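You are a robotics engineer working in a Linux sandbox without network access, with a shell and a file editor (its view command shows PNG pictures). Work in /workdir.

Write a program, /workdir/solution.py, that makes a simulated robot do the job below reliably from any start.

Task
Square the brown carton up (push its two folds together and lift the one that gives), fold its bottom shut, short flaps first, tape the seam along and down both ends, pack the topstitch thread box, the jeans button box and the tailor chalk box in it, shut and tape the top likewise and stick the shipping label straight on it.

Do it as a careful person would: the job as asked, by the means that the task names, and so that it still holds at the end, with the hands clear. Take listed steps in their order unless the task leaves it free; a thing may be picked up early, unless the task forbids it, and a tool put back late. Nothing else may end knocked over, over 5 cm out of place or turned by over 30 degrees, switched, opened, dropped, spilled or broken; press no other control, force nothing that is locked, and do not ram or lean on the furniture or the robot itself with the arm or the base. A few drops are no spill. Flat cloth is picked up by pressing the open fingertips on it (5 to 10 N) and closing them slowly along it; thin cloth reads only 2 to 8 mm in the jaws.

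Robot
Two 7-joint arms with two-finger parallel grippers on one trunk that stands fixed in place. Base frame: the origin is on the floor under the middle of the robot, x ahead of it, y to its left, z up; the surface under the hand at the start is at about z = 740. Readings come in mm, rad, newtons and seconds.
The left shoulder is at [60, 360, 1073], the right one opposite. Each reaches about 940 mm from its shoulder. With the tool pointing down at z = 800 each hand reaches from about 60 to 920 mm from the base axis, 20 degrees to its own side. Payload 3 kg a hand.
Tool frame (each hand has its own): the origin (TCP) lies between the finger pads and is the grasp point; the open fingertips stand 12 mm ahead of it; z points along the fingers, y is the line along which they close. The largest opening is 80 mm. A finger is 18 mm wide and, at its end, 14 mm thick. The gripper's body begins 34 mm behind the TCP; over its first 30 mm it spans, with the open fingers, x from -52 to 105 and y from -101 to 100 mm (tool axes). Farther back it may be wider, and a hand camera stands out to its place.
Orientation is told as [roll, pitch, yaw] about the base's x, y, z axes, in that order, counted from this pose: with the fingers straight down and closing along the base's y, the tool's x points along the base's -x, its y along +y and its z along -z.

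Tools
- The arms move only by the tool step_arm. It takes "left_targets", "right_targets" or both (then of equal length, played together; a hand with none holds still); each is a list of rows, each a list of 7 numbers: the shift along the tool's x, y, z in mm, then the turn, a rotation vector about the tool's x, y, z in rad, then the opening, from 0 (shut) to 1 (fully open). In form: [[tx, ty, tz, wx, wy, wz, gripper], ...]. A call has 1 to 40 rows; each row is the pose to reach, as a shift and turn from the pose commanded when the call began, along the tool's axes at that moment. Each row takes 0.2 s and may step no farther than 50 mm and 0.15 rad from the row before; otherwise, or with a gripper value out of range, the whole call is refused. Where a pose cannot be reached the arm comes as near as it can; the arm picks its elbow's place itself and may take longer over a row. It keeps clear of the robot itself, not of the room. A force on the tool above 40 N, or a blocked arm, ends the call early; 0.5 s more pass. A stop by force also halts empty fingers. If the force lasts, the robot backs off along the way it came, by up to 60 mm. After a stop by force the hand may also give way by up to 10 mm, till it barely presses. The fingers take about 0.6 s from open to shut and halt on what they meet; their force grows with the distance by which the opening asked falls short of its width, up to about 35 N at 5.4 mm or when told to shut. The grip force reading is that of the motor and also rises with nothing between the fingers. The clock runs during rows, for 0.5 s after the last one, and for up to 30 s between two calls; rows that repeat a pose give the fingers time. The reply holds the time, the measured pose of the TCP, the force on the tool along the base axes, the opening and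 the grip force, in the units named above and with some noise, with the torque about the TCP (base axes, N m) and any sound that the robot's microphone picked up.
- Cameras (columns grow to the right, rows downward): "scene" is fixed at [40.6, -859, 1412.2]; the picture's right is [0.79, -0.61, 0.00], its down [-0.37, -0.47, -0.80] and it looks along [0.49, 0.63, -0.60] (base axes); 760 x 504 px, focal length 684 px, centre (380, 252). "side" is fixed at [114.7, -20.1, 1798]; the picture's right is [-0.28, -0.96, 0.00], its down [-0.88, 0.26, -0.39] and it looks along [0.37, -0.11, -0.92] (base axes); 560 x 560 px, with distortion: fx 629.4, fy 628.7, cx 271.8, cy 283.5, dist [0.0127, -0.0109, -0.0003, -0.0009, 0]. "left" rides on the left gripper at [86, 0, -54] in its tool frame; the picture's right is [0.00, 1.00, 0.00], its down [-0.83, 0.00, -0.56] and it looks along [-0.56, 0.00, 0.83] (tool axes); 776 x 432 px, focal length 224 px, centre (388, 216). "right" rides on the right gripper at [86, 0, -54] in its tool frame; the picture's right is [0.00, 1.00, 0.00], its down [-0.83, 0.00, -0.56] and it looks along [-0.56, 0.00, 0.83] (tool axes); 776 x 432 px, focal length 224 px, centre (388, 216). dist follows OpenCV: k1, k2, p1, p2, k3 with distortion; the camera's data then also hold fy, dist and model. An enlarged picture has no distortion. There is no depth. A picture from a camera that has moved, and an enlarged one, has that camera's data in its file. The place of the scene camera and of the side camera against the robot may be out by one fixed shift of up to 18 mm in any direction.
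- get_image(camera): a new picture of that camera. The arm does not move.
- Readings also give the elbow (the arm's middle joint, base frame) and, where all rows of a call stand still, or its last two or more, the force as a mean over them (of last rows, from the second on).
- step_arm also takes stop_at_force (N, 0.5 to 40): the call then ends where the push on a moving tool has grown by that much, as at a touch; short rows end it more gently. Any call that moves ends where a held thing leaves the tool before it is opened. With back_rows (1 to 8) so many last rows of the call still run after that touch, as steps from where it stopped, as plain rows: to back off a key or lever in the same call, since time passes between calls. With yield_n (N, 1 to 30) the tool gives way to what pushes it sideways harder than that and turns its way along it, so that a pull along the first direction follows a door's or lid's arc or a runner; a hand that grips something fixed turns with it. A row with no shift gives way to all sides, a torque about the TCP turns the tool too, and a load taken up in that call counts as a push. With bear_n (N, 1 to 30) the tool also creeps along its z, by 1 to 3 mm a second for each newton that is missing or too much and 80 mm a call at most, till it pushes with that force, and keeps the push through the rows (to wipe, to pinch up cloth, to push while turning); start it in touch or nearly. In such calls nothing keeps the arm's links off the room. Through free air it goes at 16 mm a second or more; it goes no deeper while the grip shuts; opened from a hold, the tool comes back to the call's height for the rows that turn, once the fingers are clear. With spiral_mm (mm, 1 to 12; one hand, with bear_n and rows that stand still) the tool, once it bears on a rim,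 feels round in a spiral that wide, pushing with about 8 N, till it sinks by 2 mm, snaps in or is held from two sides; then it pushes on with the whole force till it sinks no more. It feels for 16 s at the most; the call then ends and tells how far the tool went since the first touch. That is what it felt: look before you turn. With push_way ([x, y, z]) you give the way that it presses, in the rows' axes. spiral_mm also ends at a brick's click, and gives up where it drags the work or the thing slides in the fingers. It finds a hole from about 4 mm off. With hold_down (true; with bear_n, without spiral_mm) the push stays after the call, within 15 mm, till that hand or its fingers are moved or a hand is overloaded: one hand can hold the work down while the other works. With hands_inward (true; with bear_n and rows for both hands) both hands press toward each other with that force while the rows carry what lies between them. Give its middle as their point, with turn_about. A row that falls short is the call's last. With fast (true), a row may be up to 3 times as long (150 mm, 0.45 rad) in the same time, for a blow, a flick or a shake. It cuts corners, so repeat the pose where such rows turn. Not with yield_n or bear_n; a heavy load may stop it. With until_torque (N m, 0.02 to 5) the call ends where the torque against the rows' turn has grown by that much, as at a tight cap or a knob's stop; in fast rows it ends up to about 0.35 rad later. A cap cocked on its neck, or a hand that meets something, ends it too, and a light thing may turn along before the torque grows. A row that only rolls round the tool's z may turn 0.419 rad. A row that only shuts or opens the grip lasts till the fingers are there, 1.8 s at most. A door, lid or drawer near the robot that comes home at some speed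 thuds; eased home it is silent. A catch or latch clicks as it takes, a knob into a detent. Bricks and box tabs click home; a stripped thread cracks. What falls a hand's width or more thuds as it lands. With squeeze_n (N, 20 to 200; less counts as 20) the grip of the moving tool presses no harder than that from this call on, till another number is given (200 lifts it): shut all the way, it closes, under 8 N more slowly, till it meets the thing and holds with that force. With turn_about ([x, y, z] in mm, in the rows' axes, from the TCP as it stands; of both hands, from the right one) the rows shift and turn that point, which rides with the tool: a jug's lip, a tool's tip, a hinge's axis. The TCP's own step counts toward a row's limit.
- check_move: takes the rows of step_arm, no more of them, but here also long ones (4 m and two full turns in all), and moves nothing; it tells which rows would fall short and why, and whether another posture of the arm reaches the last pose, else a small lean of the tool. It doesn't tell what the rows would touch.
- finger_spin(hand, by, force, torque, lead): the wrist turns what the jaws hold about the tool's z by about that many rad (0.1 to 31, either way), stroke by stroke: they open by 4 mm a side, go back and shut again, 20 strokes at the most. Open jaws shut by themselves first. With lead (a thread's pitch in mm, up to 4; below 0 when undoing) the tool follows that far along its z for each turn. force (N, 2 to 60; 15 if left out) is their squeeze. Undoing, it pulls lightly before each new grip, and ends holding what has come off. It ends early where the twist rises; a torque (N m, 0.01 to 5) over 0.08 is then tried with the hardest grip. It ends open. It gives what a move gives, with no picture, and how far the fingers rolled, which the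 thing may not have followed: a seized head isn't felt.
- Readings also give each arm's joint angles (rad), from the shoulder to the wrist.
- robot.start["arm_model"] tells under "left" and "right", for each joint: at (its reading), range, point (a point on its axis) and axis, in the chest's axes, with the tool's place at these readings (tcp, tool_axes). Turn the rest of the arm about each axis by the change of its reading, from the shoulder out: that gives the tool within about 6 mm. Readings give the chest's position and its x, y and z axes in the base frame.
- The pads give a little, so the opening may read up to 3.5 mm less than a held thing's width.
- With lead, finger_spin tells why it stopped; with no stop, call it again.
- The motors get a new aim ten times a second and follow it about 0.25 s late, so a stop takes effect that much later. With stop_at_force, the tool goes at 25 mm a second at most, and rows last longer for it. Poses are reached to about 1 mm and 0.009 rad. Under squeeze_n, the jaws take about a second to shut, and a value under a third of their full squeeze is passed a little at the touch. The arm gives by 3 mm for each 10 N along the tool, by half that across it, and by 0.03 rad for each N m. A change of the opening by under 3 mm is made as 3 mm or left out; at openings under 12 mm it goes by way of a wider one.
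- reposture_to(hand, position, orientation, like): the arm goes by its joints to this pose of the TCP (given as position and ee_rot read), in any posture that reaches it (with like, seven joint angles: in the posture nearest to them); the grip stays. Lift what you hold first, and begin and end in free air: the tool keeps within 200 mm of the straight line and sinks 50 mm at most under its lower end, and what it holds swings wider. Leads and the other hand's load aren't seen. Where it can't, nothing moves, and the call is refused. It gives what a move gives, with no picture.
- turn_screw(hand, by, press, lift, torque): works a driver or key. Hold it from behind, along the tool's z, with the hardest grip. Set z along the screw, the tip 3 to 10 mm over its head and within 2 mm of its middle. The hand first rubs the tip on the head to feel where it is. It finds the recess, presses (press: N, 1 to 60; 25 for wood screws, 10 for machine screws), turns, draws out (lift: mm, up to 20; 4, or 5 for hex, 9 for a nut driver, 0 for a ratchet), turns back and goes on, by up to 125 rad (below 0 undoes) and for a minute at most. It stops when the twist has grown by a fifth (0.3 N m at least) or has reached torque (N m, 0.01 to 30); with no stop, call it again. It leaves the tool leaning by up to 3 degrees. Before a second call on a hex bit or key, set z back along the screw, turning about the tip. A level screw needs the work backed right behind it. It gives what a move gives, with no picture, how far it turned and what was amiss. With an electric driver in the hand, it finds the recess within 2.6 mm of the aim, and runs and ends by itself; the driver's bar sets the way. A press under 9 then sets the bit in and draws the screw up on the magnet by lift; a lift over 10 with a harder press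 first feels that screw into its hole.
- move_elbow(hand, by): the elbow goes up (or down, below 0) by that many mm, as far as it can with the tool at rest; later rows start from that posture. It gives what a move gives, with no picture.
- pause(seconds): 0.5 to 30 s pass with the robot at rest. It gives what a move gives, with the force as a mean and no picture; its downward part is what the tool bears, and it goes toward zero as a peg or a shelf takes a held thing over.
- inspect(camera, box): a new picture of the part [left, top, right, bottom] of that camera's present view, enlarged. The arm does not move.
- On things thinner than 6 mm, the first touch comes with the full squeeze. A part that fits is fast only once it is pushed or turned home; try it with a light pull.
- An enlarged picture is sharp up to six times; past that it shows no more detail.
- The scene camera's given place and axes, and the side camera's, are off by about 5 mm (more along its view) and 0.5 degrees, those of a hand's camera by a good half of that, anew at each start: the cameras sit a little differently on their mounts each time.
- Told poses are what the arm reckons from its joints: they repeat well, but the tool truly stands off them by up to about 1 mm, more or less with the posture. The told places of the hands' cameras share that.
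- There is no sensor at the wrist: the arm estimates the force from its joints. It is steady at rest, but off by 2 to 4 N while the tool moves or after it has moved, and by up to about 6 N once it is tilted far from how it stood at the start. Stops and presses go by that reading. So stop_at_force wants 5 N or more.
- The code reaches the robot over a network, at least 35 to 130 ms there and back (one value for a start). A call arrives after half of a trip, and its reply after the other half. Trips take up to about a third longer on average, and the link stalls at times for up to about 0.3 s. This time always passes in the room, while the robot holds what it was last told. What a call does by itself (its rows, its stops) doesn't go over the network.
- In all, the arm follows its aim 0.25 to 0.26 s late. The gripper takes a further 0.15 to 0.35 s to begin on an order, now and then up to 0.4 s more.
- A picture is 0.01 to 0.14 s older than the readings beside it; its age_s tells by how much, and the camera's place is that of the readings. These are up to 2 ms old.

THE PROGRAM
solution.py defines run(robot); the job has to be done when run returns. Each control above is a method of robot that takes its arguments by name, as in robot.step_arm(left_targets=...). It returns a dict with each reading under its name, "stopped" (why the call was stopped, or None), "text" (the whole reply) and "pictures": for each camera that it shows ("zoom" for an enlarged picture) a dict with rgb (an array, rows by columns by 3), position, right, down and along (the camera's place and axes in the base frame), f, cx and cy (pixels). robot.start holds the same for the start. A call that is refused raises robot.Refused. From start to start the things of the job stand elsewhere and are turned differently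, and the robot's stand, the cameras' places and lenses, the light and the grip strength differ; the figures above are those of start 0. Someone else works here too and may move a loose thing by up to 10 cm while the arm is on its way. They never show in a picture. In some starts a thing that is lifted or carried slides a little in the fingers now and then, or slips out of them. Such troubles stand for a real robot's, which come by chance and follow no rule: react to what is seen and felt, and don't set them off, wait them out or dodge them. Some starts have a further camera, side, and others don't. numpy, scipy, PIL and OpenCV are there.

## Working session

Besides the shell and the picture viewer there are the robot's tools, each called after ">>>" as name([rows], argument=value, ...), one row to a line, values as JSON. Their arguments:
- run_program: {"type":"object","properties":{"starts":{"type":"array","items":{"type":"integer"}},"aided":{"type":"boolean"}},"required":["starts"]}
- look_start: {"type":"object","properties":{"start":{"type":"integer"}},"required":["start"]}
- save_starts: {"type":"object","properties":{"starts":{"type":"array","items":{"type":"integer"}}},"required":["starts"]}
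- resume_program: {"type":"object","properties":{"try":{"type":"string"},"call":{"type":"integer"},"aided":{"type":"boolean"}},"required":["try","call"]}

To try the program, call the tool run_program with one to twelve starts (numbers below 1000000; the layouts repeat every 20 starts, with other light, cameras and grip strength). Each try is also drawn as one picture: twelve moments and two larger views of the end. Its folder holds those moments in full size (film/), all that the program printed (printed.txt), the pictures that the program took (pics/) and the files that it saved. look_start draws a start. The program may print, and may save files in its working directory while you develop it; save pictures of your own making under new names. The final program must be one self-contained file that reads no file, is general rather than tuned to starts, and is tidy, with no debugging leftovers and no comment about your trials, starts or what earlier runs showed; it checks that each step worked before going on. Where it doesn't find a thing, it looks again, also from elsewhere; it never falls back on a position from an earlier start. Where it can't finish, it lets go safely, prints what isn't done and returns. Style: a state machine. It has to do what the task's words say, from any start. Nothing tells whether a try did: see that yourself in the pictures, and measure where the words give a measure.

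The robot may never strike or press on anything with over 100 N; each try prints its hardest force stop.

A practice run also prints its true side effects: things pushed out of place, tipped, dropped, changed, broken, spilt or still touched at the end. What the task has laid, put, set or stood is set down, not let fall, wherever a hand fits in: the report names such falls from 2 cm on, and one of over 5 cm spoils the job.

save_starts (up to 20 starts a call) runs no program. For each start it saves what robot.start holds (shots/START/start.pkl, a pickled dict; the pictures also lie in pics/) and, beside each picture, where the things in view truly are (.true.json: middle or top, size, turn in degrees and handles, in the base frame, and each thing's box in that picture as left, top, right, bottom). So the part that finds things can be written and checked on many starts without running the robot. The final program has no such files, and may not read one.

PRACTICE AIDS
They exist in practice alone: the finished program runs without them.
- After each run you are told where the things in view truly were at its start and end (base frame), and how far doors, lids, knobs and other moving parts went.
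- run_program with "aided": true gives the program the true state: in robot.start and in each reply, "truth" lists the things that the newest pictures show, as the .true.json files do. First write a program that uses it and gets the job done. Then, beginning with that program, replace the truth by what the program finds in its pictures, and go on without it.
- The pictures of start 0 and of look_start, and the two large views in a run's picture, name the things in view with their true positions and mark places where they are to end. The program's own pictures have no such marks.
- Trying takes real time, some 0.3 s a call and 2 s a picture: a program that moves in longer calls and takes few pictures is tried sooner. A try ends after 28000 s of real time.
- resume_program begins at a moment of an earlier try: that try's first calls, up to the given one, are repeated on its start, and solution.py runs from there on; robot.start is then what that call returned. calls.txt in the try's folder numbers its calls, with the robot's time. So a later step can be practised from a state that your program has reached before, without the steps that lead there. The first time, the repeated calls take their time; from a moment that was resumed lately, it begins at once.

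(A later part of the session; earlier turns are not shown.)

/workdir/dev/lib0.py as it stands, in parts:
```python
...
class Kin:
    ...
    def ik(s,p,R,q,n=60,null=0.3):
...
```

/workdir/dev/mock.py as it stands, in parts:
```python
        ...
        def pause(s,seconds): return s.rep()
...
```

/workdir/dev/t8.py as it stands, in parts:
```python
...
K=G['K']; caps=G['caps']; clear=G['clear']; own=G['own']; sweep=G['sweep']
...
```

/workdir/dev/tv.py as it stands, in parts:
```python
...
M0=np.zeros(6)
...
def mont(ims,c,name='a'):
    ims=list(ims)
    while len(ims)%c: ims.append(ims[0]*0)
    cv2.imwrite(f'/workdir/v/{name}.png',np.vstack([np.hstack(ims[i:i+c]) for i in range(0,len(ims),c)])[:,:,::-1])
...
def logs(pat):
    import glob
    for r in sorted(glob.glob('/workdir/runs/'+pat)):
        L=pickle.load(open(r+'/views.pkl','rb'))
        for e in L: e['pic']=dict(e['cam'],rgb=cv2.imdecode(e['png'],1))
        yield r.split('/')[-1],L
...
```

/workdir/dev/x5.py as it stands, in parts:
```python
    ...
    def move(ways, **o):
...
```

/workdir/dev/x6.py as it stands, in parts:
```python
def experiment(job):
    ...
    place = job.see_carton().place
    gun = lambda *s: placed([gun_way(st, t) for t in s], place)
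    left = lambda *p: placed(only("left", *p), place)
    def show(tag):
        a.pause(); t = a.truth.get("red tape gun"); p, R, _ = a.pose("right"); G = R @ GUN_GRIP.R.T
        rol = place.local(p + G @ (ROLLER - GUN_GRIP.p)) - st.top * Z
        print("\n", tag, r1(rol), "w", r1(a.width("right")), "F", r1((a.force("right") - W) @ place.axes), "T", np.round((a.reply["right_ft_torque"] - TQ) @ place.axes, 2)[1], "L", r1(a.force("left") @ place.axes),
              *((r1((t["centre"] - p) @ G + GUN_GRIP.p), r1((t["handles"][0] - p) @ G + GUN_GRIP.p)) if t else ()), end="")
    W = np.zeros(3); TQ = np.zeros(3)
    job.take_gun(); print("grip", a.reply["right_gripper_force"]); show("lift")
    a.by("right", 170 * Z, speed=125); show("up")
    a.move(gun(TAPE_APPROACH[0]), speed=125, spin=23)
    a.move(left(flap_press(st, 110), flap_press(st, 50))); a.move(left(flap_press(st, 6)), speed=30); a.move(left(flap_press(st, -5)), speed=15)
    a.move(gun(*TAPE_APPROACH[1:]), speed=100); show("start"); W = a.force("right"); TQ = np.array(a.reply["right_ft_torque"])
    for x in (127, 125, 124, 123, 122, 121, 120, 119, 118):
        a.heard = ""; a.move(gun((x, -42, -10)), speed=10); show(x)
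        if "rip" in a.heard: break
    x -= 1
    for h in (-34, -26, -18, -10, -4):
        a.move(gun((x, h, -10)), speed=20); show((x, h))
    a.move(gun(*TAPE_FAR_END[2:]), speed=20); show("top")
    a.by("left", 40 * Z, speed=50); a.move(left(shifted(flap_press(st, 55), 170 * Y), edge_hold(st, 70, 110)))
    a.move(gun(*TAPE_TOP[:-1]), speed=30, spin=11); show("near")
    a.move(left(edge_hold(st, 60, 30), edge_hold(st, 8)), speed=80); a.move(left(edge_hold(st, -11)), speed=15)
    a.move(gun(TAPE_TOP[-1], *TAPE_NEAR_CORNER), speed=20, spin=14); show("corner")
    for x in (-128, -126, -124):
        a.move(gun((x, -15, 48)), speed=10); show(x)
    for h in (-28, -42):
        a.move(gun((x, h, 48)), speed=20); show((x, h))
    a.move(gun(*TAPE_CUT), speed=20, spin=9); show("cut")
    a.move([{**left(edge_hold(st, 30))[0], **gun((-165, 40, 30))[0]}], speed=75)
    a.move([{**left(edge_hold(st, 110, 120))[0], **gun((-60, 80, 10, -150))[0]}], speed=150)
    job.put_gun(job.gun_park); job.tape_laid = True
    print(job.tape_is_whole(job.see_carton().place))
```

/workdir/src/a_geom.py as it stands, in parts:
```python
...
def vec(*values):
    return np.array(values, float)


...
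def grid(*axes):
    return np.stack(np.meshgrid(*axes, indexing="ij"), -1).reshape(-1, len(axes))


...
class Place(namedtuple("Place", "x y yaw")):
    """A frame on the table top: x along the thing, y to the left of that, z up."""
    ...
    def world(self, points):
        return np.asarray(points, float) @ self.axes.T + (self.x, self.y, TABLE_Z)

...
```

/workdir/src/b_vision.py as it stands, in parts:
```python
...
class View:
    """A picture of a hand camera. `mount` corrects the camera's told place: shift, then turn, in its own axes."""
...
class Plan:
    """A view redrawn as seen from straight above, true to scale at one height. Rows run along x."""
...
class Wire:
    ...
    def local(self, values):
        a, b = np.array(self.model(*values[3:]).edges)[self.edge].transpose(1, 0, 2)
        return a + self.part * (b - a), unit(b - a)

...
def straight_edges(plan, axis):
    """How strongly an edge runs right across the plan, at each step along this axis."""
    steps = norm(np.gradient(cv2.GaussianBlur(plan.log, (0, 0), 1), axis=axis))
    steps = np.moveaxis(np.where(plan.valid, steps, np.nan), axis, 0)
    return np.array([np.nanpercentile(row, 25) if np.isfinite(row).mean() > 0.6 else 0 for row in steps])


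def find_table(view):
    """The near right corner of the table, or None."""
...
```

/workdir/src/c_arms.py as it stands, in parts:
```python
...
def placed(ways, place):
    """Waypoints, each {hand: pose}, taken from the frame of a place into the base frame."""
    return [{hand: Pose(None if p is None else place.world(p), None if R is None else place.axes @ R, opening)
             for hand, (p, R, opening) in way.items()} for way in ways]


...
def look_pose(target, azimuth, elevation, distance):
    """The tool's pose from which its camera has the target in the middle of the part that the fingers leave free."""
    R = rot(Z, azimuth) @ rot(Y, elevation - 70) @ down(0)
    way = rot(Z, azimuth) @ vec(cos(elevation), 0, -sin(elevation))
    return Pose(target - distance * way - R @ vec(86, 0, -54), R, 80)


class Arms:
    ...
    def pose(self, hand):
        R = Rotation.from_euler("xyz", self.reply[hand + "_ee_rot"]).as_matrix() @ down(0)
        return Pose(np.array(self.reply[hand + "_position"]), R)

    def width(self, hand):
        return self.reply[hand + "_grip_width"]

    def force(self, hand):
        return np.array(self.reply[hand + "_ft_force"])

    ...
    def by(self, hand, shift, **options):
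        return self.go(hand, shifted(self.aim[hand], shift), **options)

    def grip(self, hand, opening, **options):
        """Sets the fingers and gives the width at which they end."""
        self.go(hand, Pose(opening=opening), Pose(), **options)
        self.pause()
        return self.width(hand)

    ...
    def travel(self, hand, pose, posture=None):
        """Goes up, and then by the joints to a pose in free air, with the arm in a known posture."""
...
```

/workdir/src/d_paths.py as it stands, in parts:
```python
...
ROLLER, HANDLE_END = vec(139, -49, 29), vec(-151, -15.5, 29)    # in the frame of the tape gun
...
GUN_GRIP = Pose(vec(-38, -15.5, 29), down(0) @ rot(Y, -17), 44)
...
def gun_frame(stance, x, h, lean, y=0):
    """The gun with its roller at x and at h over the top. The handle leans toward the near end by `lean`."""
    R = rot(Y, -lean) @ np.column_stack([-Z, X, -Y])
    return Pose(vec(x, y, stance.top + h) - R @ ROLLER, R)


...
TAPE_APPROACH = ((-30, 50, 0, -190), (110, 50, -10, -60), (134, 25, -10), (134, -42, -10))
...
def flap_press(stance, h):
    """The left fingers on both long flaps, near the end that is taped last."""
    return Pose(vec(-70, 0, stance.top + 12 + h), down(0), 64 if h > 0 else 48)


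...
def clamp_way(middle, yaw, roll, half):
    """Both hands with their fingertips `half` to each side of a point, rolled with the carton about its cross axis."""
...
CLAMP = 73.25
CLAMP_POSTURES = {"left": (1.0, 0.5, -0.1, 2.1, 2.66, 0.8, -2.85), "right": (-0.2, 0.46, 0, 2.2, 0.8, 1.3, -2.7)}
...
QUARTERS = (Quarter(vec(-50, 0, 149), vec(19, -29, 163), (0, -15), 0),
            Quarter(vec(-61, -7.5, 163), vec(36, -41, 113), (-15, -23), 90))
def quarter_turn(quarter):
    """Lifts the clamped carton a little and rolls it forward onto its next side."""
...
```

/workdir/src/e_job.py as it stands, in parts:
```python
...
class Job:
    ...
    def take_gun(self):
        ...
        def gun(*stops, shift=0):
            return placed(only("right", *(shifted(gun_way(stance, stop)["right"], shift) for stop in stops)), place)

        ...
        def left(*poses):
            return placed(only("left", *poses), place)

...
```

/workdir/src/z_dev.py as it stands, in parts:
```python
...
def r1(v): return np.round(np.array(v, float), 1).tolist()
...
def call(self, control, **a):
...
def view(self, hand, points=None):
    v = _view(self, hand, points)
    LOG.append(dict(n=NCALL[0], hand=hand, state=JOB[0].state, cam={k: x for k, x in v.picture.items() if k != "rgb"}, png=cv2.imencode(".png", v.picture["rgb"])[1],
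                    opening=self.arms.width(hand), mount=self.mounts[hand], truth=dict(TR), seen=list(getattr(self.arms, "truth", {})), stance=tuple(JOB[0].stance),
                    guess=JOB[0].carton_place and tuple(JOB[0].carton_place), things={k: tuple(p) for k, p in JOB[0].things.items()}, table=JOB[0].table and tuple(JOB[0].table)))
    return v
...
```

>>> resume_program(try="067_start18", call=121, aided=true)

```text
start 18: the program ran to its end; ended at 391 s after 83 calls; force stops 0; side effects: none; picture: runs/069_start18/film.png
truly, at the start (base frame, mm): brown carton middle [346.0, -50.0, 742.0], turned -87.0 degrees; topstitch thread box middle [487.0, 326.0, 757.0], turned 90.0 degrees; brown carton inside top [301.0, -53.0, 818.0], turned -87.0 degrees; jeans button box middle [377.0, 271.0, 755.0], turned -122.0 degrees; tailor chalk box middle [394.0, 134.0, 752.0], turned 82.0 degrees; shipping label middle [596.0, 195.0, 815.0], turned -79.0 degrees; carton leaflet middle [733.0, -147.0, 873.0], turned -94.0 degrees; brown carton back top flap middle [442.0, -195.0, 751.0], turned to 0.0 degrees (shut 90.0, open 0.0); label feeder middle [621.0, 200.0, 777.0], turned -79.0 degrees; brown carton front top flap middle [435.0, -46.0, 742.0], turned to 0.0 degrees (shut 90.0, open 0.0); brown carton left top flap middle [429.0, -11.0, 748.0], turned to 0.0 degrees (shut 90.0, open 0.0); brown carton back wall middle [354.0, -200.0, 751.0], turned to 178.0 degrees (shut 90.0, open 0.0); brown carton left wall middle [344.0, -15.0, 748.0], turned to 2.0 degrees (shut 90.0, open 0.0)
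truly, at the end (base frame, mm): brown carton middle [449.0, -223.0, 866.0], turned -161.0 degrees; topstitch thread box middle [487.0, 326.0, 757.0], turned 90.0 degrees; brown carton inside top [474.0, -296.0, 911.0], turned -161.0 degrees; jeans button box middle [377.0, 271.0, 755.0], turned -122.0 degrees; tailor chalk box middle [394.0, 134.0, 752.0], turned 82.0 degrees; shipping label middle [596.0, 195.0, 815.0], turned -79.0 degrees; brown carton left bottom flap middle [540.0, -272.0, 910.0], turned to 94.9 degrees (shut 90.0, open 0.0); brown carton left wall middle [577.0, -261.0, 866.0], turned to 87.4 degrees (shut 90.0, open 0.0); brown carton back bottom flap middle [480.0, -334.0, 917.0], turned to 90.4 degrees (shut 90.0, open 0.0); brown carton front bottom flap middle [461.0, -259.0, 917.0], turned to 90.3 degrees (shut 90.0, open 0.0); brown carton back wall middle [492.0, -370.0, 866.0], turned to 92.6 degrees (shut 90.0, open 0.0); brown carton right bottom flap middle [401.0, -322.0, 909.0], turned to 96.7 degrees (shut 90.0, open 0.0); brown carton left top flap middle [577.0, -261.0, 782.0], turned to 0.0 degrees (shut 90.0, open 0.0); carton leaflet middle [733.0, -147.0, 873.0], turned -94.0 degrees; brown carton right wall middle [365.0, -333.0, 866.0], turned to 87.4 degrees (shut 90.0, open 0.0); brown carton back top flap middle [492.0, -370.0, 778.0], turned to 1.2 degrees (shut 90.0, open 0.0)
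truly, parts that move: brown carton back top flap turns from 90 (shut) to 0 (open) degrees: 0 at the start, 0 to 1.2 on the way, 1.2 at the end; brown carton front top flap turns from 90 (shut) to 0 (open) degrees: 0 at the start, 0 to 1.4 on the way, 0.7 at the end; brown carton left top flap turns from 90 (shut) to 0 (open) degrees: 0 at the start, 0 to 0 on the way, 0 at the end; brown carton back wall turns from 90 (shut) to 0 (open) degrees: 178 at the start, 92.6 to 178 on the way, 92.6 at the end; brown carton left wall turns from 90 (shut) to 0 (open) degrees: 2 at the start, 2 to 87.4 on the way, 87.4 at the end; brown carton front bottom flap turns from 90 (shut) to 0 (open) degrees: 51.4 at the start, 51.4 to 90.4 on the way, 90.3 at the end; brown carton back bottom flap turns from 90 (shut) to 0 (open) degrees: 51.6 at the start, 51.6 to 90.5 on the way, 90.4 at the end; brown carton right bottom flap turns from 90 (shut) to 0 (open) degrees: 96.7 at the start, 96.7 to 96.7 on the way, 96.7 at the end
.2, -1.0, -41.0] w 22.0 F [-2.7, 1.3, -4.8] T 0.03 L [0.7, 0.2, 9.2] [-0.9, 2.3, 26.2] [-94.2, -15.8, 29.4]
 127 [127.0, -0.7, -41.2] w 22.0 F [-0.5, 0.3, 1.1] T -0.01 L [0.7, 0.1, 9.1] [-1.0, 1.3, 26.1] [-94.4, -15.9, 29.6]
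 125 [126.7, -0.4, -41.9] w 22.0 F [2.6, -0.8, 0.7] T -0.51 L [0.6, 0.1, 9.2] [-0.9, 1.7, 26.8] [-94.4, -15.1, 28.9]
 124 [126.5, -0.6, -41.7] w 22.0 F [2.6, -0.7, 0.4] T -0.57 L [0.5, 0.2, 9.2] [-0.7, 2.2, 26.8] [-94.0, -15.8, 29.7]
 123 [126.2, -0.4, -42.5] w 22.0 F [4.0, -0.3, 0.4] T -0.68 L [0.4, 0.4, 9.2] [-1.1, 2.1, 26.5] [-94.5, -15.5, 29.3] <r>
 122 [125.1, -0.1, -42.2] w 22.0 F [3.9, -0.4, 0.4] T -0.73 L [0.2, 0.6, 9.3] [-0.7, 2.5, 26.3] [-94.0, -16.1, 29.7] <r>
 (121, -34) [124.3, -0.2, -34.7] w 22.0 F [3.2, -0.3, -1.5] T -0.73 L [-0.1, 0.9, 9.4] [-1.1, 2.1, 27.0] [-94.4, -16.0, 29.4]
 (121, -26) [124.0, -0.2, -27.2] w 22.0 F [2.2, -0.3, -0.7] T -0.63 L [-0.2, 0.9, 9.4] [-0.7, 2.8, 26.1] [-93.8, -16.7, 29.4]
 (121, -18) [124.0, -0.7, -18.9] w 22.0 F [2.7, 0.1, -1.4] T -0.6 L [-0.6, 0.2, 9.2] [-0.5, 2.1, 26.8] [-93.7, -16.3, 29.5]
 (121, -10) [124.0, 0.0, -11.1] w 22.3 F [2.5, -0.2, -1.8] T -0.66 L [-0.9, 0.3, 9.2] [-0.7, 2.6, 26.5] [-93.8, -16.7, 28.8]
 (121, -4) [123.9, -0.2, -4.3] w 22.3 F [2.5, -1.3, -1.2] T -0.66 L [-0.7, 0.2, 9.1] [-1.1, 2.4, 26.4] [-94.3, -16.1, 29.1] <rr>
 top [58.2, -0.3, 13.7] w 22.0 F [0.4, -0.0, 4.4] T 0.22 L [0.3, -0.1, 8.7] [-0.7, 1.5, 26.4] [-94.0, -16.2, 28.8] <rrrrrr>
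 near [-88.8, -1.1, 13.1] w 22.0 F [0.7, -0.4, 10.7] T -0.24 L [-0.7, 1.9, 0.6] [-1.2, 1.4, 26.7] [-94.3, -15.8, 28.6] <r>
 corner [-134.7, 0.7, -15.7] w 22.0 F [-1.0, -0.6, -0.2] T 0.18 L [-0.8, 2.5, 19.2] [-0.0, 2.0, 26.7] [-93.7, -14.8, 28.5]
 -128 [-129.3, 0.7, -15.8] w 22.0 F [-1.7, -0.7, 0.9] T 0.42 L [-0.9, 2.2, 19.1] [-0.7, 1.7, 26.2] [-94.0, -15.8, 29.2] <r>
 -126 [-128.4, 0.8, -16.1] w 22.0 F [-3.8, 0.8, 0.8] T 0.58 L [-0.6, 2.2, 19.0] [-0.5, 1.6, 26.5] [-93.4, -15.1, 28.6] <r>
 -124 [-126.4, 1.1, -16.3] w 22.3 F [-2.9, -0.1, -0.4] T 0.56 L [-0.7, 2.2, 19.1] [-0.0, 0.8, 27.3] [-94.0, -14.2, 28.4]
 (-124, -28) [-126.1, 0.8, -29.3] w 22.3 F [-2.6, 0.1, 0.5] T 0.57 L [-0.6, 2.2, 19.2] [-0.0, 1.0, 26.5] [-94.3, -14.1, 28.7] <r>
 (-124, -42) [-126.2, 0.9, -43.8] w 22.3 F [-3.5, -0.4, 1.7] T 0.55 L [-0.7, 2.3, 19.1] [0.4, 0.7, 26.5] [-93.9, -14.4, 28.7] <s>
 cut [-165.2, 0.5, -45.7] w 22.3 F [-0.5, 0.2, -0.4] T 0.09 L [-0.8, 2.4, 19.1] [0.6, 1.0, 27.4] [-93.9, -14.0, 28.7]   tape 100 100 25
False
END t=391 calls=204 fails=[]
```

```bash
cd /workdir; head -c 700 runs/069_start18/printed.txt; echo; grep -rh "gripper_force\|grip f" runs/0[0-5]*/printed.txt | head; grep -n "gripper_force" dev/lib0.py dev/e*.py | head; cat dev/gunf.py | head -40; ls runs/069_start18 runs/069_start18/film
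```

```text
grip 22.7

 lift [52.0, -404.3, -103.2] w 22.0 F [-0.7, 0.2, -4.3] T 0.2 L [0.3, -0.5, -0.4] [-0.3, 2.0, 28.1] [-94.3, -15.9, 28.8]
 up [51.6, -404.1, 66.8] w 22.0 F [-1.1, -0.8, -4.9] T 0.1 L [-0.3, -0.2, 1.4] [-0.9, 1.9, 27.1] [-93.8, -15.0, 29.8]
 start [133.2, -1.0, -41.0] w 22.0 F [-2.7, 1.3, -4.8] T 0.03 L [0.7, 0.2, 9.2] [-0.9, 2.3, 26.2] [-94.2, -15.8, 29.4]
 127 [127.0, -0.7, -41.2] w 22.0 F [-0.5, 0.3, 1.1] T -0.01 L [0.7, 0.1, 9.1] [-1.0, 1.3, 26.1] [-94.4, -15.9, 29.6]
 125 [126.7, -0.4, -41.9] w 22.0 F [2.6, -0.8, 0.7] T -0.51 L [0.6, 0.1, 9.2] [-0.9, 1.7, 26.8] [-94.4, -15.1, 28.9]
 124 [126.5, -0.6, -41.7] w 22.0 F [2.6, -0.7, 0.4] T -0.57 L [0.5, 0.2, 9.2] [-0.7, 2.2, 26.8] [
dict_keys(['stopped', 'text', 'clock', 'left_position', 'left_ee_rot', 'left_ft_force', 'left_mean force', 'left_ft_torque', 'left_grip_width', 'left_gripper_force', 'left_joint angles', 'left_elbow', 'right_position', 'right_ee_rot', 'right_ft_force', 'right_mean force', 'right_ft_torque', 'right_grip_width', 'right_gripper_force', 'right_joint angles', 'right_elbow', "left joints allow a turn about the tool's z of", 'chest position', 'chest axes', 'truth', 'pictures']) dict_keys([])
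left_gripper_force: 0.1
right_gripper_force: 0.1
dev/lib0.py:22:            s.sync(h); w=s.last[h+'_grip_width']; s.g[h]=0. if (s.last[h+'_gripper_force']>10 or w<2) else w/80
dev/e4.py:10:        G=b.T().get('red tape gun',{}); b.say(t); print('    ',G.get('centre'),G.get('yaw'),G.get('tilt'),G.get('handles'),b.last['right_ft_torque'],b.last['right_gripper_force'],b.last['right_joint angles'])
def gun_pose(roller,axis,lean,ga=-48):
    "tool pose; axis = tool z; lean>0: handle leans toward travel direction"
    zg=-unit(axis); a0=-Z; n0=np.cross(zg,a0); t=-n0
    a=-(Z*np.cos(D(lean))+t*np.sin(D(lean))); n=np.cross(zg,a)
    return roller+a*(ga-139)+n*(33.5),frame(axis,n)
def gs(b,t):
    G=b.T().get('red tape gun',{}); p,R=b.pose('right'); s=''
    if G: s=(R.T@(np.array(G['centre'])-p),R.T@(np.array(G['handles'][0])-p))
    print('[%d]'%b.n,t,'roller',p+R@V(-187,-33.5,0),'F',b.F('right'),b.last['right_ft_torque'],b.last['right_grip_width'],*s)
runs/069_start18:
calls.txt
film
film.png
notes.txt
pics
printed.txt
snap.pkl
solution.py
views.pkl

runs/069_start18/film:
00_247s.png
01_261s.png
02_261s.png
03_275s.png
04_290s.png
05_310s.png
06_310s.png
07_328s.png
08_346s.png
09_372s.png
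10_372s.png
11_391s.png
```

```bash
cd /workdir
python3 - <<'E'
s=open('/workdir/dev/x6.py').read()
i=s.index('    W = np.zeros(3); TQ'); j=s.index('    a.by("left", 40 * Z')
new='''    W = np.zeros(3); TQ = np.zeros(3)
    job.take_gun()
    a.by("right", 170 * Z, speed=125)
    a.move(gun(TAPE_APPROACH[0]), speed=125, spin=23)
    c = place.world(gun_frame(st, *TAPE_APPROACH[0]).p + vec(0, 0, -30))
    for i, (az, el, d) in enumerate(((-45, 35, 420), (-70, 30, 420))):
        a.travel("left", look_pose(c, az, el, d)); v = job.cameras.view("left", c + grid(*[(-130, 130)] * 3)); Image.fromarray(v.picture["rgb"]).save("g%d.png" % i)
        pickle.dump((v.picture, job.cameras.mounts["left"], a.pose("right")[:2], a.truth.get("red tape gun")), open("g%d.pkl" % i, "wb"))
    a.travel("left", left(flap_press(st, 150))[0]["left"])
    a.move(left(flap_press(st, 110), flap_press(st, 50))); a.move(left(flap_press(st, 6)), speed=30); a.move(left(flap_press(st, -5)), speed=15)
    a.move(gun(*TAPE_APPROACH[1:]), speed=100); a.move(gun((128, -46, 0)), speed=20); a.pause(); W = a.force("right"); TQ = np.array(a.reply["right_ft_torque"])
    for L in (5, 10, 14, 18, 22):
        a.move(gun((127.5, -46, L)), speed=10, spin=10); show(L)
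        if abs(((a.reply["right_ft_torque"] - TQ) @ place.axes)[1]) > 0.3: break
    L = min(L - 7, 14)
    a.move(gun((127.5, -46, L)), speed=10, spin=10)
    a.move(gun((121, -46, L)), speed=10); show(121)
    a.move(gun((118, -6, L)), speed=20); show(118)
    a.move(gun((123, 6, L), (123, 17, L), (116, 19, L - 2), (107, 17, L - 4), (104, 11.5, L - 5), (60, 11.5, -10)), speed=20); show("top")
'''
s=s[:i]+new+s[j:]
s=s.replace('''    for x in (-128, -126, -124):
        a.move(gun((x, -15, 48)), speed=10); show(x)
    for h in (-28, -42):
        a.move(gun((x, h, 48)), speed=20); show((x, h))
''','''    a.move(gun((-123, -12, 48), (-122, -44, 48)), speed=20); show("down")
''').replace('*((r1((t["centre"] - p) @ G + GUN_GRIP.p), r1((t["handles"][0] - p) @ G + GUN_GRIP.p)) if t else ()),','')
open('/workdir/dev/x7.py','w').write(s)
E
dev/build resume=067_start18:121 exp=x7
```

```text
(no output)
```

>>> resume_program(try="067_start18", call=121, aided=true)

```text
start 18: the program ran to its end; ended at 396 s after 75 calls; force stops 0; side effects: none; picture: runs/070_start18/film.png
truly, at the start (base frame, mm): brown carton middle [346.0, -50.0, 742.0], turned -87.0 degrees; topstitch thread box middle [487.0, 326.0, 757.0], turned 90.0 degrees; brown carton inside top [301.0, -53.0, 818.0], turned -87.0 degrees; jeans button box middle [377.0, 271.0, 755.0], turned -122.0 degrees; tailor chalk box middle [394.0, 134.0, 752.0], turned 82.0 degrees; shipping label middle [596.0, 195.0, 815.0], turned -79.0 degrees; carton leaflet middle [733.0, -147.0, 873.0], turned -94.0 degrees; brown carton back top flap middle [442.0, -195.0, 751.0], turned to 0.0 degrees (shut 90.0, open 0.0); label feeder middle [621.0, 200.0, 777.0], turned -79.0 degrees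; brown carton front top flap middle [435.0, -46.0, 742.0], turned to 0.0 degrees (shut 90.0, open 0.0); brown carton left top flap middle [429.0, -11.0, 748.0], turned to 0.0 degrees (shut 90.0, open 0.0); brown carton back wall middle [354.0, -200.0, 751.0], turned to 178.0 degrees (shut 90.0, open 0.0); brown carton left wall middle [344.0, -15.0, 748.0], turned to 2.0 degrees (shut 90.0, open 0.0)
truly, at the end (base frame, mm): brown carton middle [449.0, -223.0, 866.0], turned -161.0 degrees; topstitch thread box middle [487.0, 326.0, 757.0], turned 90.0 degrees; brown carton inside top [474.0, -296.0, 911.0], turned -161.0 degrees; jeans button box middle [377.0, 271.0, 755.0], turned -122.0 degrees; tailor chalk box middle [394.0, 134.0, 752.0], turned 82.0 degrees; shipping label middle [596.0, 195.0, 815.0], turned -79.0 degrees; brown carton left bottom flap middle [540.0, -272.0, 910.0], turned to 94.9 degrees (shut 90.0, open 0.0); brown carton left wall middle [577.0, -261.0, 866.0], turned to 87.4 degrees (shut 90.0, open 0.0); brown carton back bottom flap middle [480.0, -335.0, 917.0], turned to 90.5 degrees (shut 90.0, open 0.0); brown carton front bottom flap middle [461.0, -259.0, 917.0], turned to 90.4 degrees (shut 90.0, open 0.0); brown carton back wall middle [492.0, -371.0, 866.0], turned to 92.6 degrees (shut 90.0, open 0.0); brown carton right bottom flap middle [401.0, -322.0, 909.0], turned to 96.7 degrees (shut 90.0, open 0.0); brown carton left top flap middle [577.0, -261.0, 782.0], turned to 0.0 degrees (shut 90.0, open 0.0); carton leaflet middle [733.0, -147.0, 873.0], turned -94.0 degrees; brown carton right wall middle [365.0, -333.0, 866.0], turned to 87.4 degrees (shut 90.0, open 0.0); brown carton back top flap middle [492.0, -370.0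, 778.0], turned to 1.4 degrees (shut 90.0, open 0.0)
truly, parts that move: brown carton back top flap turns from 90 (shut) to 0 (open) degrees: 0 at the start, 0 to 1.4 on the way, 1.4 at the end; brown carton front top flap turns from 90 (shut) to 0 (open) degrees: 0 at the start, 0 to 1.5 on the way, 0.5 at the end; brown carton left top flap turns from 90 (shut) to 0 (open) degrees: 0 at the start, 0 to 0 on the way, 0 at the end; brown carton back wall turns from 90 (shut) to 0 (open) degrees: 178 at the start, 92.6 to 178 on the way, 92.6 at the end; brown carton left wall turns from 90 (shut) to 0 (open) degrees: 2 at the start, 2 to 87.4 on the way, 87.4 at the end; brown carton front bottom flap turns from 90 (shut) to 0 (open) degrees: 51.4 at the start, 51.4 to 90.4 on the way, 90.4 at the end; brown carton back bottom flap turns from 90 (shut) to 0 (open) degrees: 51.6 at the start, 51.6 to 90.5 on the way, 90.5 at the end; brown carton right bottom flap turns from 90 (shut) to 0 (open) degrees: 96.7 at the start, 96.7 to 96.7 on the way, 96.7 at the end

 5 [129.0, -0.8, -47.3] w 22.0 F [-0.7, -0.8, -1.5] T -0.05 L [-0.2, -1.0, 9.6]
 10 [128.8, -1.0, -47.4] w 22.0 F [0.2, -2.0, 0.4] T -0.01 L [-0.3, -0.8, 9.6]
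 14 [128.5, -0.6, -47.4] w 22.0 F [-1.4, -1.7, -1.9] T 0.07 L [-0.3, -0.9, 9.5]
 18 [128.8, -1.8, -46.9] w 22.0 F [-1.3, -1.4, 0.0] T -0.1 L [-0.3, -0.9, 9.6]
 22 [132.0, -0.3, -46.4] w 22.0 F [4.5, -1.4, -0.1] T -0.44 L [-0.9, -1.1, 9.6]
 121 [125.7, -1.2, -46.6] w 22.0 F [2.3, -0.4, -0.8] T -0.52 L [-1.4, -0.5, 9.8] <r>
 118 [123.9, -1.9, -6.7] w 22.0 F [3.8, -1.5, -0.4] T -0.56 L [-2.0, -0.4, 10.0] <r>
 top [60.6, -2.3, 12.6] w 22.0 F [0.5, -1.1, 6.8] T 0.42 L [-1.2, -0.4, 8.1] <rrrrrrr>
 near [-85.7, -1.7, 12.3] w 22.0 F [0.8, -1.7, 11.2] T -0.45 L [0.8, 0.2, 0.2] <r>
 corner [-132.7, -0.6, -16.8] w 22.0 F [-1.1, -2.2, -0.2] T 0.26 L [-1.9, 1.2, 19.1] <rr>
 down [-123.6, -0.6, -47.4] w 22.7 F [-4.0, -0.1, 0.6] T 0.5 L [-1.7, 0.9, 18.8] <s>
 cut [-162.7, -1.0, -46.7] w 22.7 F [1.0, -0.5, -1.7] T 0.08 L [-1.9, 1.3, 19.0]   tape 100 100 0
False
END t=396 calls=196 fails=[]
```

```bash
cd /workdir; python3 - <<'E'
s=open('/workdir/dev/x7.py').read()
i=s.index('    def show(tag)'); j=s.index('    W = np.zeros(3); TQ')
s=s[:i]+'''    def show(tag):
        a.pause(); T = dict(a.truth); a.call("get_image", camera="scene"); T.update(a.truth); t = T.get("red tape gun"); p, R, _ = a.pose("right"); G = R @ GUN_GRIP.R.T
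        rol = place.local(p + G @ (ROLLER - GUN_GRIP.p)) - st.top * Z
        d = (np.subtract(t["centre"], t["handles"][0]) @ G) if t else X
        print("\\n", tag, r1(rol), "w", r1(a.width("right")), "F", r1((a.force("right") - W) @ place.axes), "T", np.round((a.reply["right_ft_torque"] - TQ) @ place.axes, 2)[1], "L", r1(a.force("left") @ place.axes),
              "pry", r1(np.degrees(np.arctan2(d[1], d[0])) - 10.7), *[r1(place.local(T[n][k])[::2]) for n, k in (("left wall", "centre"), ("left bottom flap", "pivot"), ("front bottom flap", "centre")) if n in T], end="")
'''+s[j:]
i=s.index('    c = place.world(gun_frame'); j=s.index('    a.move(left(flap_press(st, 110), flap_press(st, 50)))')
s=s[:i]+s[j:]
i=s.index('    for L in (5, 10')
s=s[:i]+'''    a.move(gun((128, -46, 10)), speed=10, spin=10); show(128)
    for x in (124, 121, 118, 115):
        a.move(gun((x, -46, 10)), speed=10); show(x)
    a.move(gun((124, -46, 10)), speed=10); show(124)
    a.move(left(flap_press(st, -9)), speed=15)
    for x in (121, 118, 115):
        a.move(gun((x, -46, 10)), speed=10); show(x)
    for h in (-25, -6):
        a.move(gun((115, h, 10)), speed=20); show(h)
'''
open('/workdir/dev/x8.py','w').write(s)
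E
dev/build resume=067_start18:121 exp=x8; dev/mont -r 070 -c 2 g0 g1
```

```text
/workdir/runs/070_start18 2
```

>>> resume_program(try="067_start18", call=121, aided=true)

```text
start 18: the program ran to its end; ended at 314 s after 55 calls; force stops 0; side effects: kit carton back bottom is still touched; kit carton front bottom is still touched; kit gun is still touched; picture: runs/071_start18/film.png
truly, at the start (base frame, mm): brown carton middle [346.0, -50.0, 742.0], turned -87.0 degrees; topstitch thread box middle [487.0, 326.0, 757.0], turned 90.0 degrees; brown carton inside top [301.0, -53.0, 818.0], turned -87.0 degrees; jeans button box middle [377.0, 271.0, 755.0], turned -122.0 degrees; tailor chalk box middle [394.0, 134.0, 752.0], turned 82.0 degrees; shipping label middle [596.0, 195.0, 815.0], turned -79.0 degrees; carton leaflet middle [733.0, -147.0, 873.0], turned -94.0 degrees; brown carton back top flap middle [442.0, -195.0, 751.0], turned to 0.0 degrees (shut 90.0, open 0.0); label feeder middle [621.0, 200.0, 777.0], turned -79.0 degrees; brown carton front top flap middle [435.0, -46.0, 742.0], turned to 0.0 degrees (shut 90.0, open 0.0); brown carton left top flap middle [429.0, -11.0, 748.0], turned to 0.0 degrees (shut 90.0, open 0.0); brown carton back wall middle [354.0, -200.0, 751.0], turned to 178.0 degrees (shut 90.0, open 0.0); brown carton left wall middle [344.0, -15.0, 748.0], turned to 2.0 degrees (shut 90.0, open 0.0)
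truly, at the end (base frame, mm): brown carton middle [449.0, -224.0, 866.0], turned -161.0 degrees; topstitch thread box middle [487.0, 326.0, 757.0], turned 90.0 degrees; brown carton inside top [474.0, -297.0, 911.0], turned -161.0 degrees; jeans button box middle [377.0, 271.0, 755.0], turned -122.0 degrees; tailor chalk box middle [394.0, 134.0, 752.0], turned 82.0 degrees; shipping label middle [596.0, 195.0, 815.0], turned -79.0 degrees; brown carton right bottom flap middle [401.0, -323.0, 909.0], turned to 96.7 degrees (shut 90.0, open 0.0); red tape gun middle [605.0, -250.0, 1061.0], turned 23.0 degrees; brown carton right wall middle [365.0, -333.0, 866.0], turned to 87.4 degrees (shut 90.0, open 0.0); brown carton back bottom flap middle [480.0, -335.0, 917.0], turned to 90.5 degrees (shut 90.0, open 0.0); brown carton front bottom flap middle [461.0, -260.0, 917.0], turned to 90.4 degrees (shut 90.0, open 0.0); brown carton back wall middle [492.0, -371.0, 866.0], turned to 92.6 degrees (shut 90.0, open 0.0); brown carton left bottom flap middle [540.0, -272.0, 910.0], turned to 94.9 degrees (shut 90.0, open 0.0); brown carton right top flap middle [365.0, -333.0, 782.0], turned to 0.0 degrees (shut 90.0, open 0.0); brown carton back top flap middle [492.0, -371.0, 778.0], turned to 1.0 degrees (shut 90.0, open 0.0); brown carton front top flap middle [449.0, -224.0, 778.0], turned to 0.4 degrees (shut 90.0, open 0.0)
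truly, parts that move: brown carton back top flap turns from 90 (shut) to 0 (open) degrees: 0 at the start, 0 to 1 on the way, 1 at the end; brown carton front top flap turns from 90 (shut) to 0 (open) degrees: 0 at the start, 0 to 0.7 on the way, 0.4 at the end; brown carton left top flap turns from 90 (shut) to 0 (open) degrees: 0 at the start, 0 to 0 on the way, 0 at the end; brown carton back wall turns from 90 (shut) to 0 (open) degrees: 178 at the start, 92.6 to 178 on the way, 92.6 at the end; brown carton left wall turns from 90 (shut) to 0 (open) degrees: 2 at the start, 2 to 87.4 on the way, 87.4 at the end; brown carton front bottom flap turns from 90 (shut) to 0 (open) degrees: 51.4 at the start, 51.4 to 90.4 on the way, 90.4 at the end; brown carton back bottom flap turns from 90 (shut) to 0 (open) degrees: 51.6 at the start, 51.6 to 90.5 on the way, 90.5 at the end; brown carton right bottom flap turns from 90 (shut) to 0 (open) degrees: 96.7 at the start, 96.7 to 96.7 on the way, 96.7 at the end

 128 [128.4, 0.9, -44.6] w 22.0 F [0.4, -1.3, -0.6] T 0.02 L [1.1, -1.2, 10.6] pry -0.0 [112.2, 126.0] [112.2, 173.0] [4.0, 177.0]
 124 [126.1, 0.9, -44.4] w 22.0 F [1.5, -0.9, 0.1] T -0.41 L [1.1, -1.2, 10.7] pry -0.3 [112.2, 173.0] [4.0, 177.0]
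 121 [125.4, 0.7, -44.8] w 22.0 F [2.1, -0.2, 0.0] T -0.62 L [0.9, -1.0, 10.7] pry 0.1 [112.2, 173.0] [4.0, 177.0] <r>
 118 [123.3, 0.6, -44.6] w 22.3 F [3.7, -0.1, -0.3] T -0.68 L [0.6, -0.8, 10.7] pry 0.6 [112.2, 173.0] [3.1, 177.0]
 115 [120.6, 0.6, -44.7] w 22.3 F [4.1, -0.4, 0.6] T -0.66 L [0.2, -0.8, 10.7] pry 1.3 [112.2, 173.0] [3.1, 177.0]
 124 [125.7, 0.5, -44.8] w 22.0 F [0.8, -0.9, -0.2] T -0.21 L [0.4, -1.0, 10.6] pry 0.0 [112.2, 173.0] [3.1, 177.0]
 121 [125.4, 1.0, -44.5] w 22.0 F [2.3, -0.9, -0.1] T -0.64 L [0.4, -0.6, 16.3] pry 0.2 [112.2, 173.0] [3.1, 177.0]
 118 [123.3, 0.5, -44.5] w 22.3 F [4.3, -0.3, -0.7] T -0.73 L [0.4, -0.6, 16.3] pry 0.9 [112.2, 173.0] [3.1, 177.0]
 115 [120.2, 0.6, -44.1] w 22.3 F [4.8, -0.9, -1.2] T -0.73 L [0.4, -0.8, 16.3] pry 1.3 [112.2, 173.0] [3.1, 177.0] <r>
 -25 [119.4, 0.0, -24.2] w 22.3 F [3.4, -0.4, -0.8] T -0.74 L [0.4, -0.7, 16.3] pry 1.8 [112.2, 173.0] [3.1, 177.0] <r>
 -6 [119.0, -0.5, -5.2] w 22.3 F [1.7, 0.1, -1.2] T -0.83 L [0.3, -0.5, 16.4] pry 1.8 [112.2, 173.0] [3.1, 177.0]END t=314 calls=176 fails=[]
```

View /workdir/v/a.png

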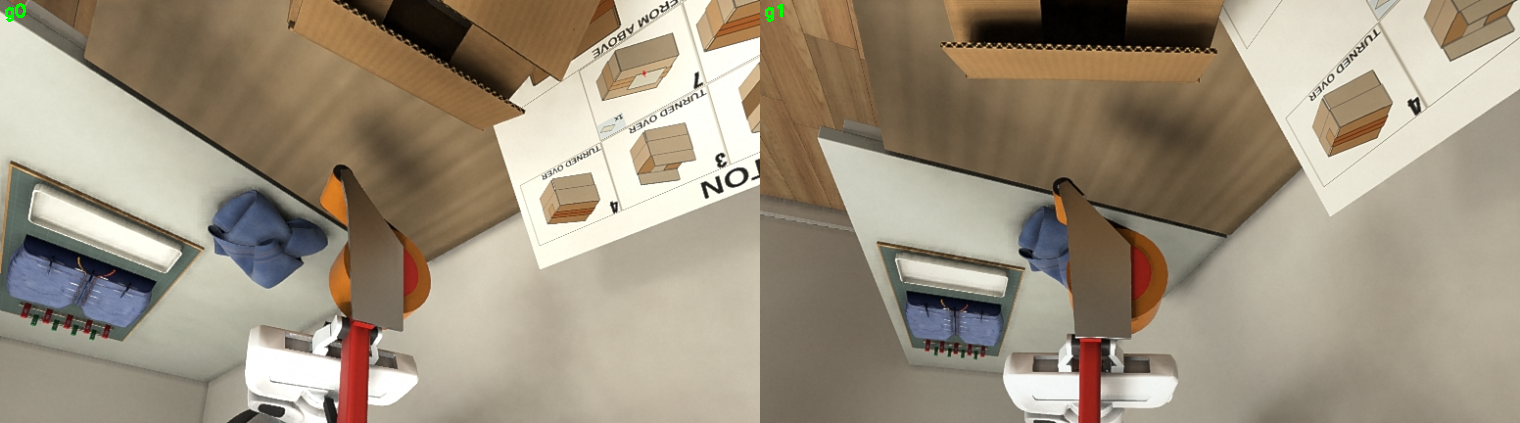

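```bash
cd /workdir
sed -n 1,60p dev/col.py; python3 - <<'E'
exec(open('/workdir/dev/t8.py').read().split('for W in')[0])
np.set_printoptions(precision=2,suppress=True)
print(K['left'].__dict__.keys())
for W in (Place(446.6,-304.8,18.4),Place(490,-270,18),Place(540,-260,18)):
  print(W)
  for nm,way in (('first',clamp_way(QUARTERS[0].start+130*Z,0,0,140)),('clamp',clamp_way(QUARTERS[0].start,0,0,CLAMP)),('q1end',quarter_turn(QUARTERS[0])[-1]),('q2end',quarter_turn(QUARTERS[1])[-1])):
    p=placed([way],W)[0]['left']
    for j3 in (-0.6,-0.1,0.4,0.8):
        q0=np.array(CLAMP_POSTURES['left']); q0[2]=j3; q0[0]-=j3*0.8
        if 'q' in nm: q0[6]+=1.57*int(nm[1])
        q=K['left'].ik(p.p,p.R,q0,200); print('  ',nm,q[0],np.round(q[1:],1) if np.ndim(q[1])==0 else '')
E
```

```text
exec(open('/workdir/dev/lib0.py').read())
st=pickle.load(open('/workdir/shots/7/start.pkl','rb')); K={h:Kin(st,h) for h in ('left','right')}
def caps(k,q,gun=False):
    p,R,A,P=k.fk(q); S=P[1]; E=P[3]; W=P[5]; sg=np.sign(k.ax[0][2])
    up=A[2]*sg; fa=A[4]*sg; j6=-A[5]; x,y,z=R.T
    return {'col':(S-Z*333,S,62),'sh':(S-A[1]*72,S+A[1]*72,58),'up':(S,S+up*230,60),'up2':(S+up*230,E,60),'el':(E-A[3]*55,E+A[3]*55,57),
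      'fa':(W-fa*290,W-fa*190,57),'fa2':(W-fa*190+j6*30,W+j6*88,43),'wr':(W,W+j6*80,50),'j7':(p-z*245,p-z*140,48),
      'bulge':(p-z*132,p-z*132+(y-x)*0.707*62,26),'hand':(p-z*62-y*75,p-z*62+y*75,29),'hand2':(p-z*90-y*70,p-z*90+y*70,26),'cam':(p-z*67-x*32,p-z*67+x*92,24),'fing':(p-y*45,p+y*45,13),
      **({'handle':(p+x*92,p-x*20,16),'roll':(p-x*82+y*26,p-x*82+y*26,58),'nose':(p-x*82,p-x*187-y*33,26)} if gun else {})}
def sd(a,b):
    t=np.linspace(0,1,9)[:,None]; A=a[0]+t*(a[1]-a[0]); d=b[1]-b[0]; u=np.clip((A-b[0])@d/(d@d+1e-9),0,1)[:,None]
    return np.linalg.norm(A-b[0]-u*d,axis=1).min()-a[2]-b[2]
def clear(c1,c2): return min((round(sd(a,b)),n,m) for n,a in c1.items() for m,b in c2.items())
def own(c): return clear({n:c[n] for n in c if n in('hand','hand2','cam','handle','j7','wr','bulge')},{n:c[n] for n in('col','sh','up')})
def low(c): return min((round(min(a[0][2],a[1][2])-a[2]),n) for n,a in c.items() if n not in('col','fing'))
def r1(q): return np.round(q,2).tolist()
dict_keys(['at', 'ax', 'pt', 'tcp', 'R', 'lo', 'hi', 'K', 'K2'])
Place(x=446.6, y=-304.8, yaw=18.4)Traceback (most recent call last):
  File "<stdin>", line 11, in <module>
    return _wrapfunc(a, 'round', decimals=decimals, out=out)
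    return _wrapit(obj, method, *args, **kwds)
    result = getattr(arr, method)(*args, **kwds)
numpy._core._exceptions._UFuncOutputCastingError: Cannot cast ufunc 'multiply' output from dtype('float64') to dtype('bool') with casting rule 'same_kind'
```

```bash
cd /workdir; python3 - <<'E'
exec(open('/workdir/dev/t8.py').read().split('for W in')[0])
np.set_printoptions(precision=2,suppress=True)
k=K['left']; print(k.lo,k.hi); k.lo=k.lo-0.6; k.hi=k.hi+0.6
for W in (Place(446.6,-304.8,18.4),Place(490,-270,18),Place(540,-260,18)):
  print(W)
  for nm,way in (('first',clamp_way(QUARTERS[0].start+130*Z,0,0,140)),('clamp',clamp_way(QUARTERS[0].start,0,0,CLAMP)),('q1end',quarter_turn(QUARTERS[0])[-1])):
    p=placed([way],W)[0]['left']
    for j3 in (-0.6,-0.1,0.6):
        q0=np.array(CLAMP_POSTURES['left']); q0[2]=j3; q0[0]-=j3*0.8
        if 'q' in nm: q0[6]+=1.57*int(nm[1])
        q=k.ik(p.p,p.R,q0,200); print('  ',nm,q[0],k.fk(q[0])[3][3].round())
E
grep -n "" runs/067_start0/calls.txt | sed -n 232,260p | tr '\n' ';'
```

```text
[-2.86 -1.73 -2.86  0.1  -2.86 -0.58 -3.65] [2.86 1.73 2.86 3.04 2.86 3.12 2.08]
Place(x=446.6, y=-304.8, yaw=18.4)
   first [ 1.62  0.09 -0.58  2.34  2.8   0.68 -2.86] [ 100.  260. 1381.]
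   first [ 1.13  0.08 -0.09  2.34  2.81  0.66 -2.91] [ 112.  266. 1381.]
   first [ 0.45  0.1   0.59  2.33  2.82  0.64 -2.98] [ 129.  276. 1381.]
   clamp [ 1.52  0.56 -0.46  2.12  2.92  0.9  -2.79] [ 108.  132. 1301.]
   clamp [ 1.13  0.51 -0.08  2.11  2.89  0.85 -2.98] [ 162.  159. 1309.]
   clamp [ 0.6   0.57  0.46  2.09  2.86  0.78 -3.23] [ 232.  200. 1300.]
   q1end [ 1.14  0.68 -0.34  1.93  2.48  1.24 -1.06] [ 193.  135. 1269.]
   q1end [ 0.93  0.65 -0.11  1.91  2.4   1.17 -1.14] [ 221.  159. 1274.]
   q1end [ 0.44  0.71  0.43  1.88  2.24  0.96 -1.31] [ 284.  217. 1263.]
Place(x=490, y=-270, yaw=18)
   first [ 1.54  0.08 -0.61  2.37  2.63  0.73 -2.77] [ 111.  270. 1383.]
   first [ 1.05  0.07 -0.13  2.37  2.63  0.71 -2.8 ] [ 120.  277. 1383.]
   first [ 0.36  0.08  0.56  2.36  2.63  0.69 -2.85] [ 132.  285. 1383.]
   clamp [ 1.45  0.55 -0.5   2.15  2.79  0.96 -2.73] [ 127.  139. 1304.]
   clamp [ 1.06  0.5  -0.11  2.14  2.75  0.89 -2.9 ] [ 177.  171. 1312.]
   clamp [ 0.51  0.55  0.44  2.11  2.71  0.79 -3.14] [ 242.  218. 1304.]
   q1end [ 1.14  0.72 -0.45  1.91  2.43  1.34 -0.99] [ 203.  134. 1261.]
   q1end [ 0.86  0.67 -0.14  1.89  2.31  1.22 -1.09] [ 239.  170. 1269.]
   q1end [ 0.37  0.72  0.4   1.86  2.13  1.   -1.24] [ 295.  233. 1261.]
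Place(x=540, y=-260, yaw=18)
   first [ 1.46  0.15 -0.63  2.31  2.5   0.78 -2.65] [ 121.  253. 1375.]
   first [ 0.99  0.12 -0.16  2.3   2.5   0.74 -2.71] [ 137.  267. 1376.]
   first [ 0.31  0.15  0.53  2.28  2.5   0.69 -2.78] [ 158.  285. 1375.]
   clamp [ 1.38  0.61 -0.52  2.08  2.7   0.98 -2.65] [ 147.  133. 1291.]
   clamp [ 1.    0.54 -0.14  2.06  2.65  0.89 -2.82] [ 195.  170. 1301.]
   clamp [ 0.47  0.59  0.41  2.03  2.59  0.76 -3.05] [ 258.  223. 1294.]
   q1end [ 1.06  0.8  -0.46  1.79  2.38  1.35 -0.92] [ 228.  136. 1241.]
   q1end [ 0.81  0.74 -0.17  1.77  2.25  1.23 -1.01] [ 259.  171. 1250.]
   q1end [ 0.35  0.78  0.38  1.74  2.03  1.   -1.14] [ 310.  237. 1242.]
232:232 541.7 s inspect;233:233 544.8 s reposture_to;234:234 547.9 s reposture_to;235:235 548.0 s inspect;236:236 548.2 s inspect;237:237 554.4 s reposture_to;238:238 557.0 s reposture_to;239:239 560.0 s step_arm;240:240 561.6 s step_arm;241:241 562.5 s step_arm;242:242 562.6 s get_image;243:243 564.0 s pause;244:244 565.1 s step_arm;245:245 566.4 s pause;246:246 568.0 s step_arm;247:247 569.8 s step_arm;248:248 571.0 s pause;249:249 572.6 s step_arm;250:250 574.2 s step_arm;251:251 578.9 s reposture_to;252:252 581.3 s reposture_to;253:253 581.5 s inspect;254:254 581.6 s inspect;255:255 588.6 s reposture_to;256:256 591.1 s reposture_to;257:257 593.5 s step_arm;258:258 595.1 s step_arm;259:259 600.9 s step_arm;260:260 603.1 s step_arm;
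```

```bash
cd /workdir; python3 - <<'E'
exec(open('dev/tv.py').read())
LAY=pickle.load(open('data/lay.pkl','rb')); print({s%20:np.round(l['table'][:2]).astype(int).tolist() for s,l in LAY.items()})
ims=[]
for r,L in logs('06[67]_start*'):
    e=L[0]; v=View(e['pic'],M0); print(r,find_table(v))
    if r=='067_start18':
        plan = Plan(v, (120, 520), (-680, 200), 0, 3); print(np.round(straight_edges(plan,0)*100).astype(int).tolist())
        im=np.clip(np.exp(plan.log),0,255).astype('uint8'); mont([np.vstack([e['pic']['rgb'],cv2.resize(im,(776,354))])],1)
E
```

```text
{0: [264, -886], 1: [297, -835], 2: [294, -871], 3: [297, -730], 4: [348, -925], 5: [243, -823], 6: [246, -778], 7: [243, -835], 8: [291, -874], 9: [345, -880], 10: [342, -778], 11: [246, -736], 12: [291, -778], 13: [300, -823], 14: [441, -820], 15: [294, -832], 16: [339, -772], 18: [246, -725], 19: [297, -874]}Traceback (most recent call last):
  File "<stdin>", line 5, in <module>
IndexError: list index out of range
```

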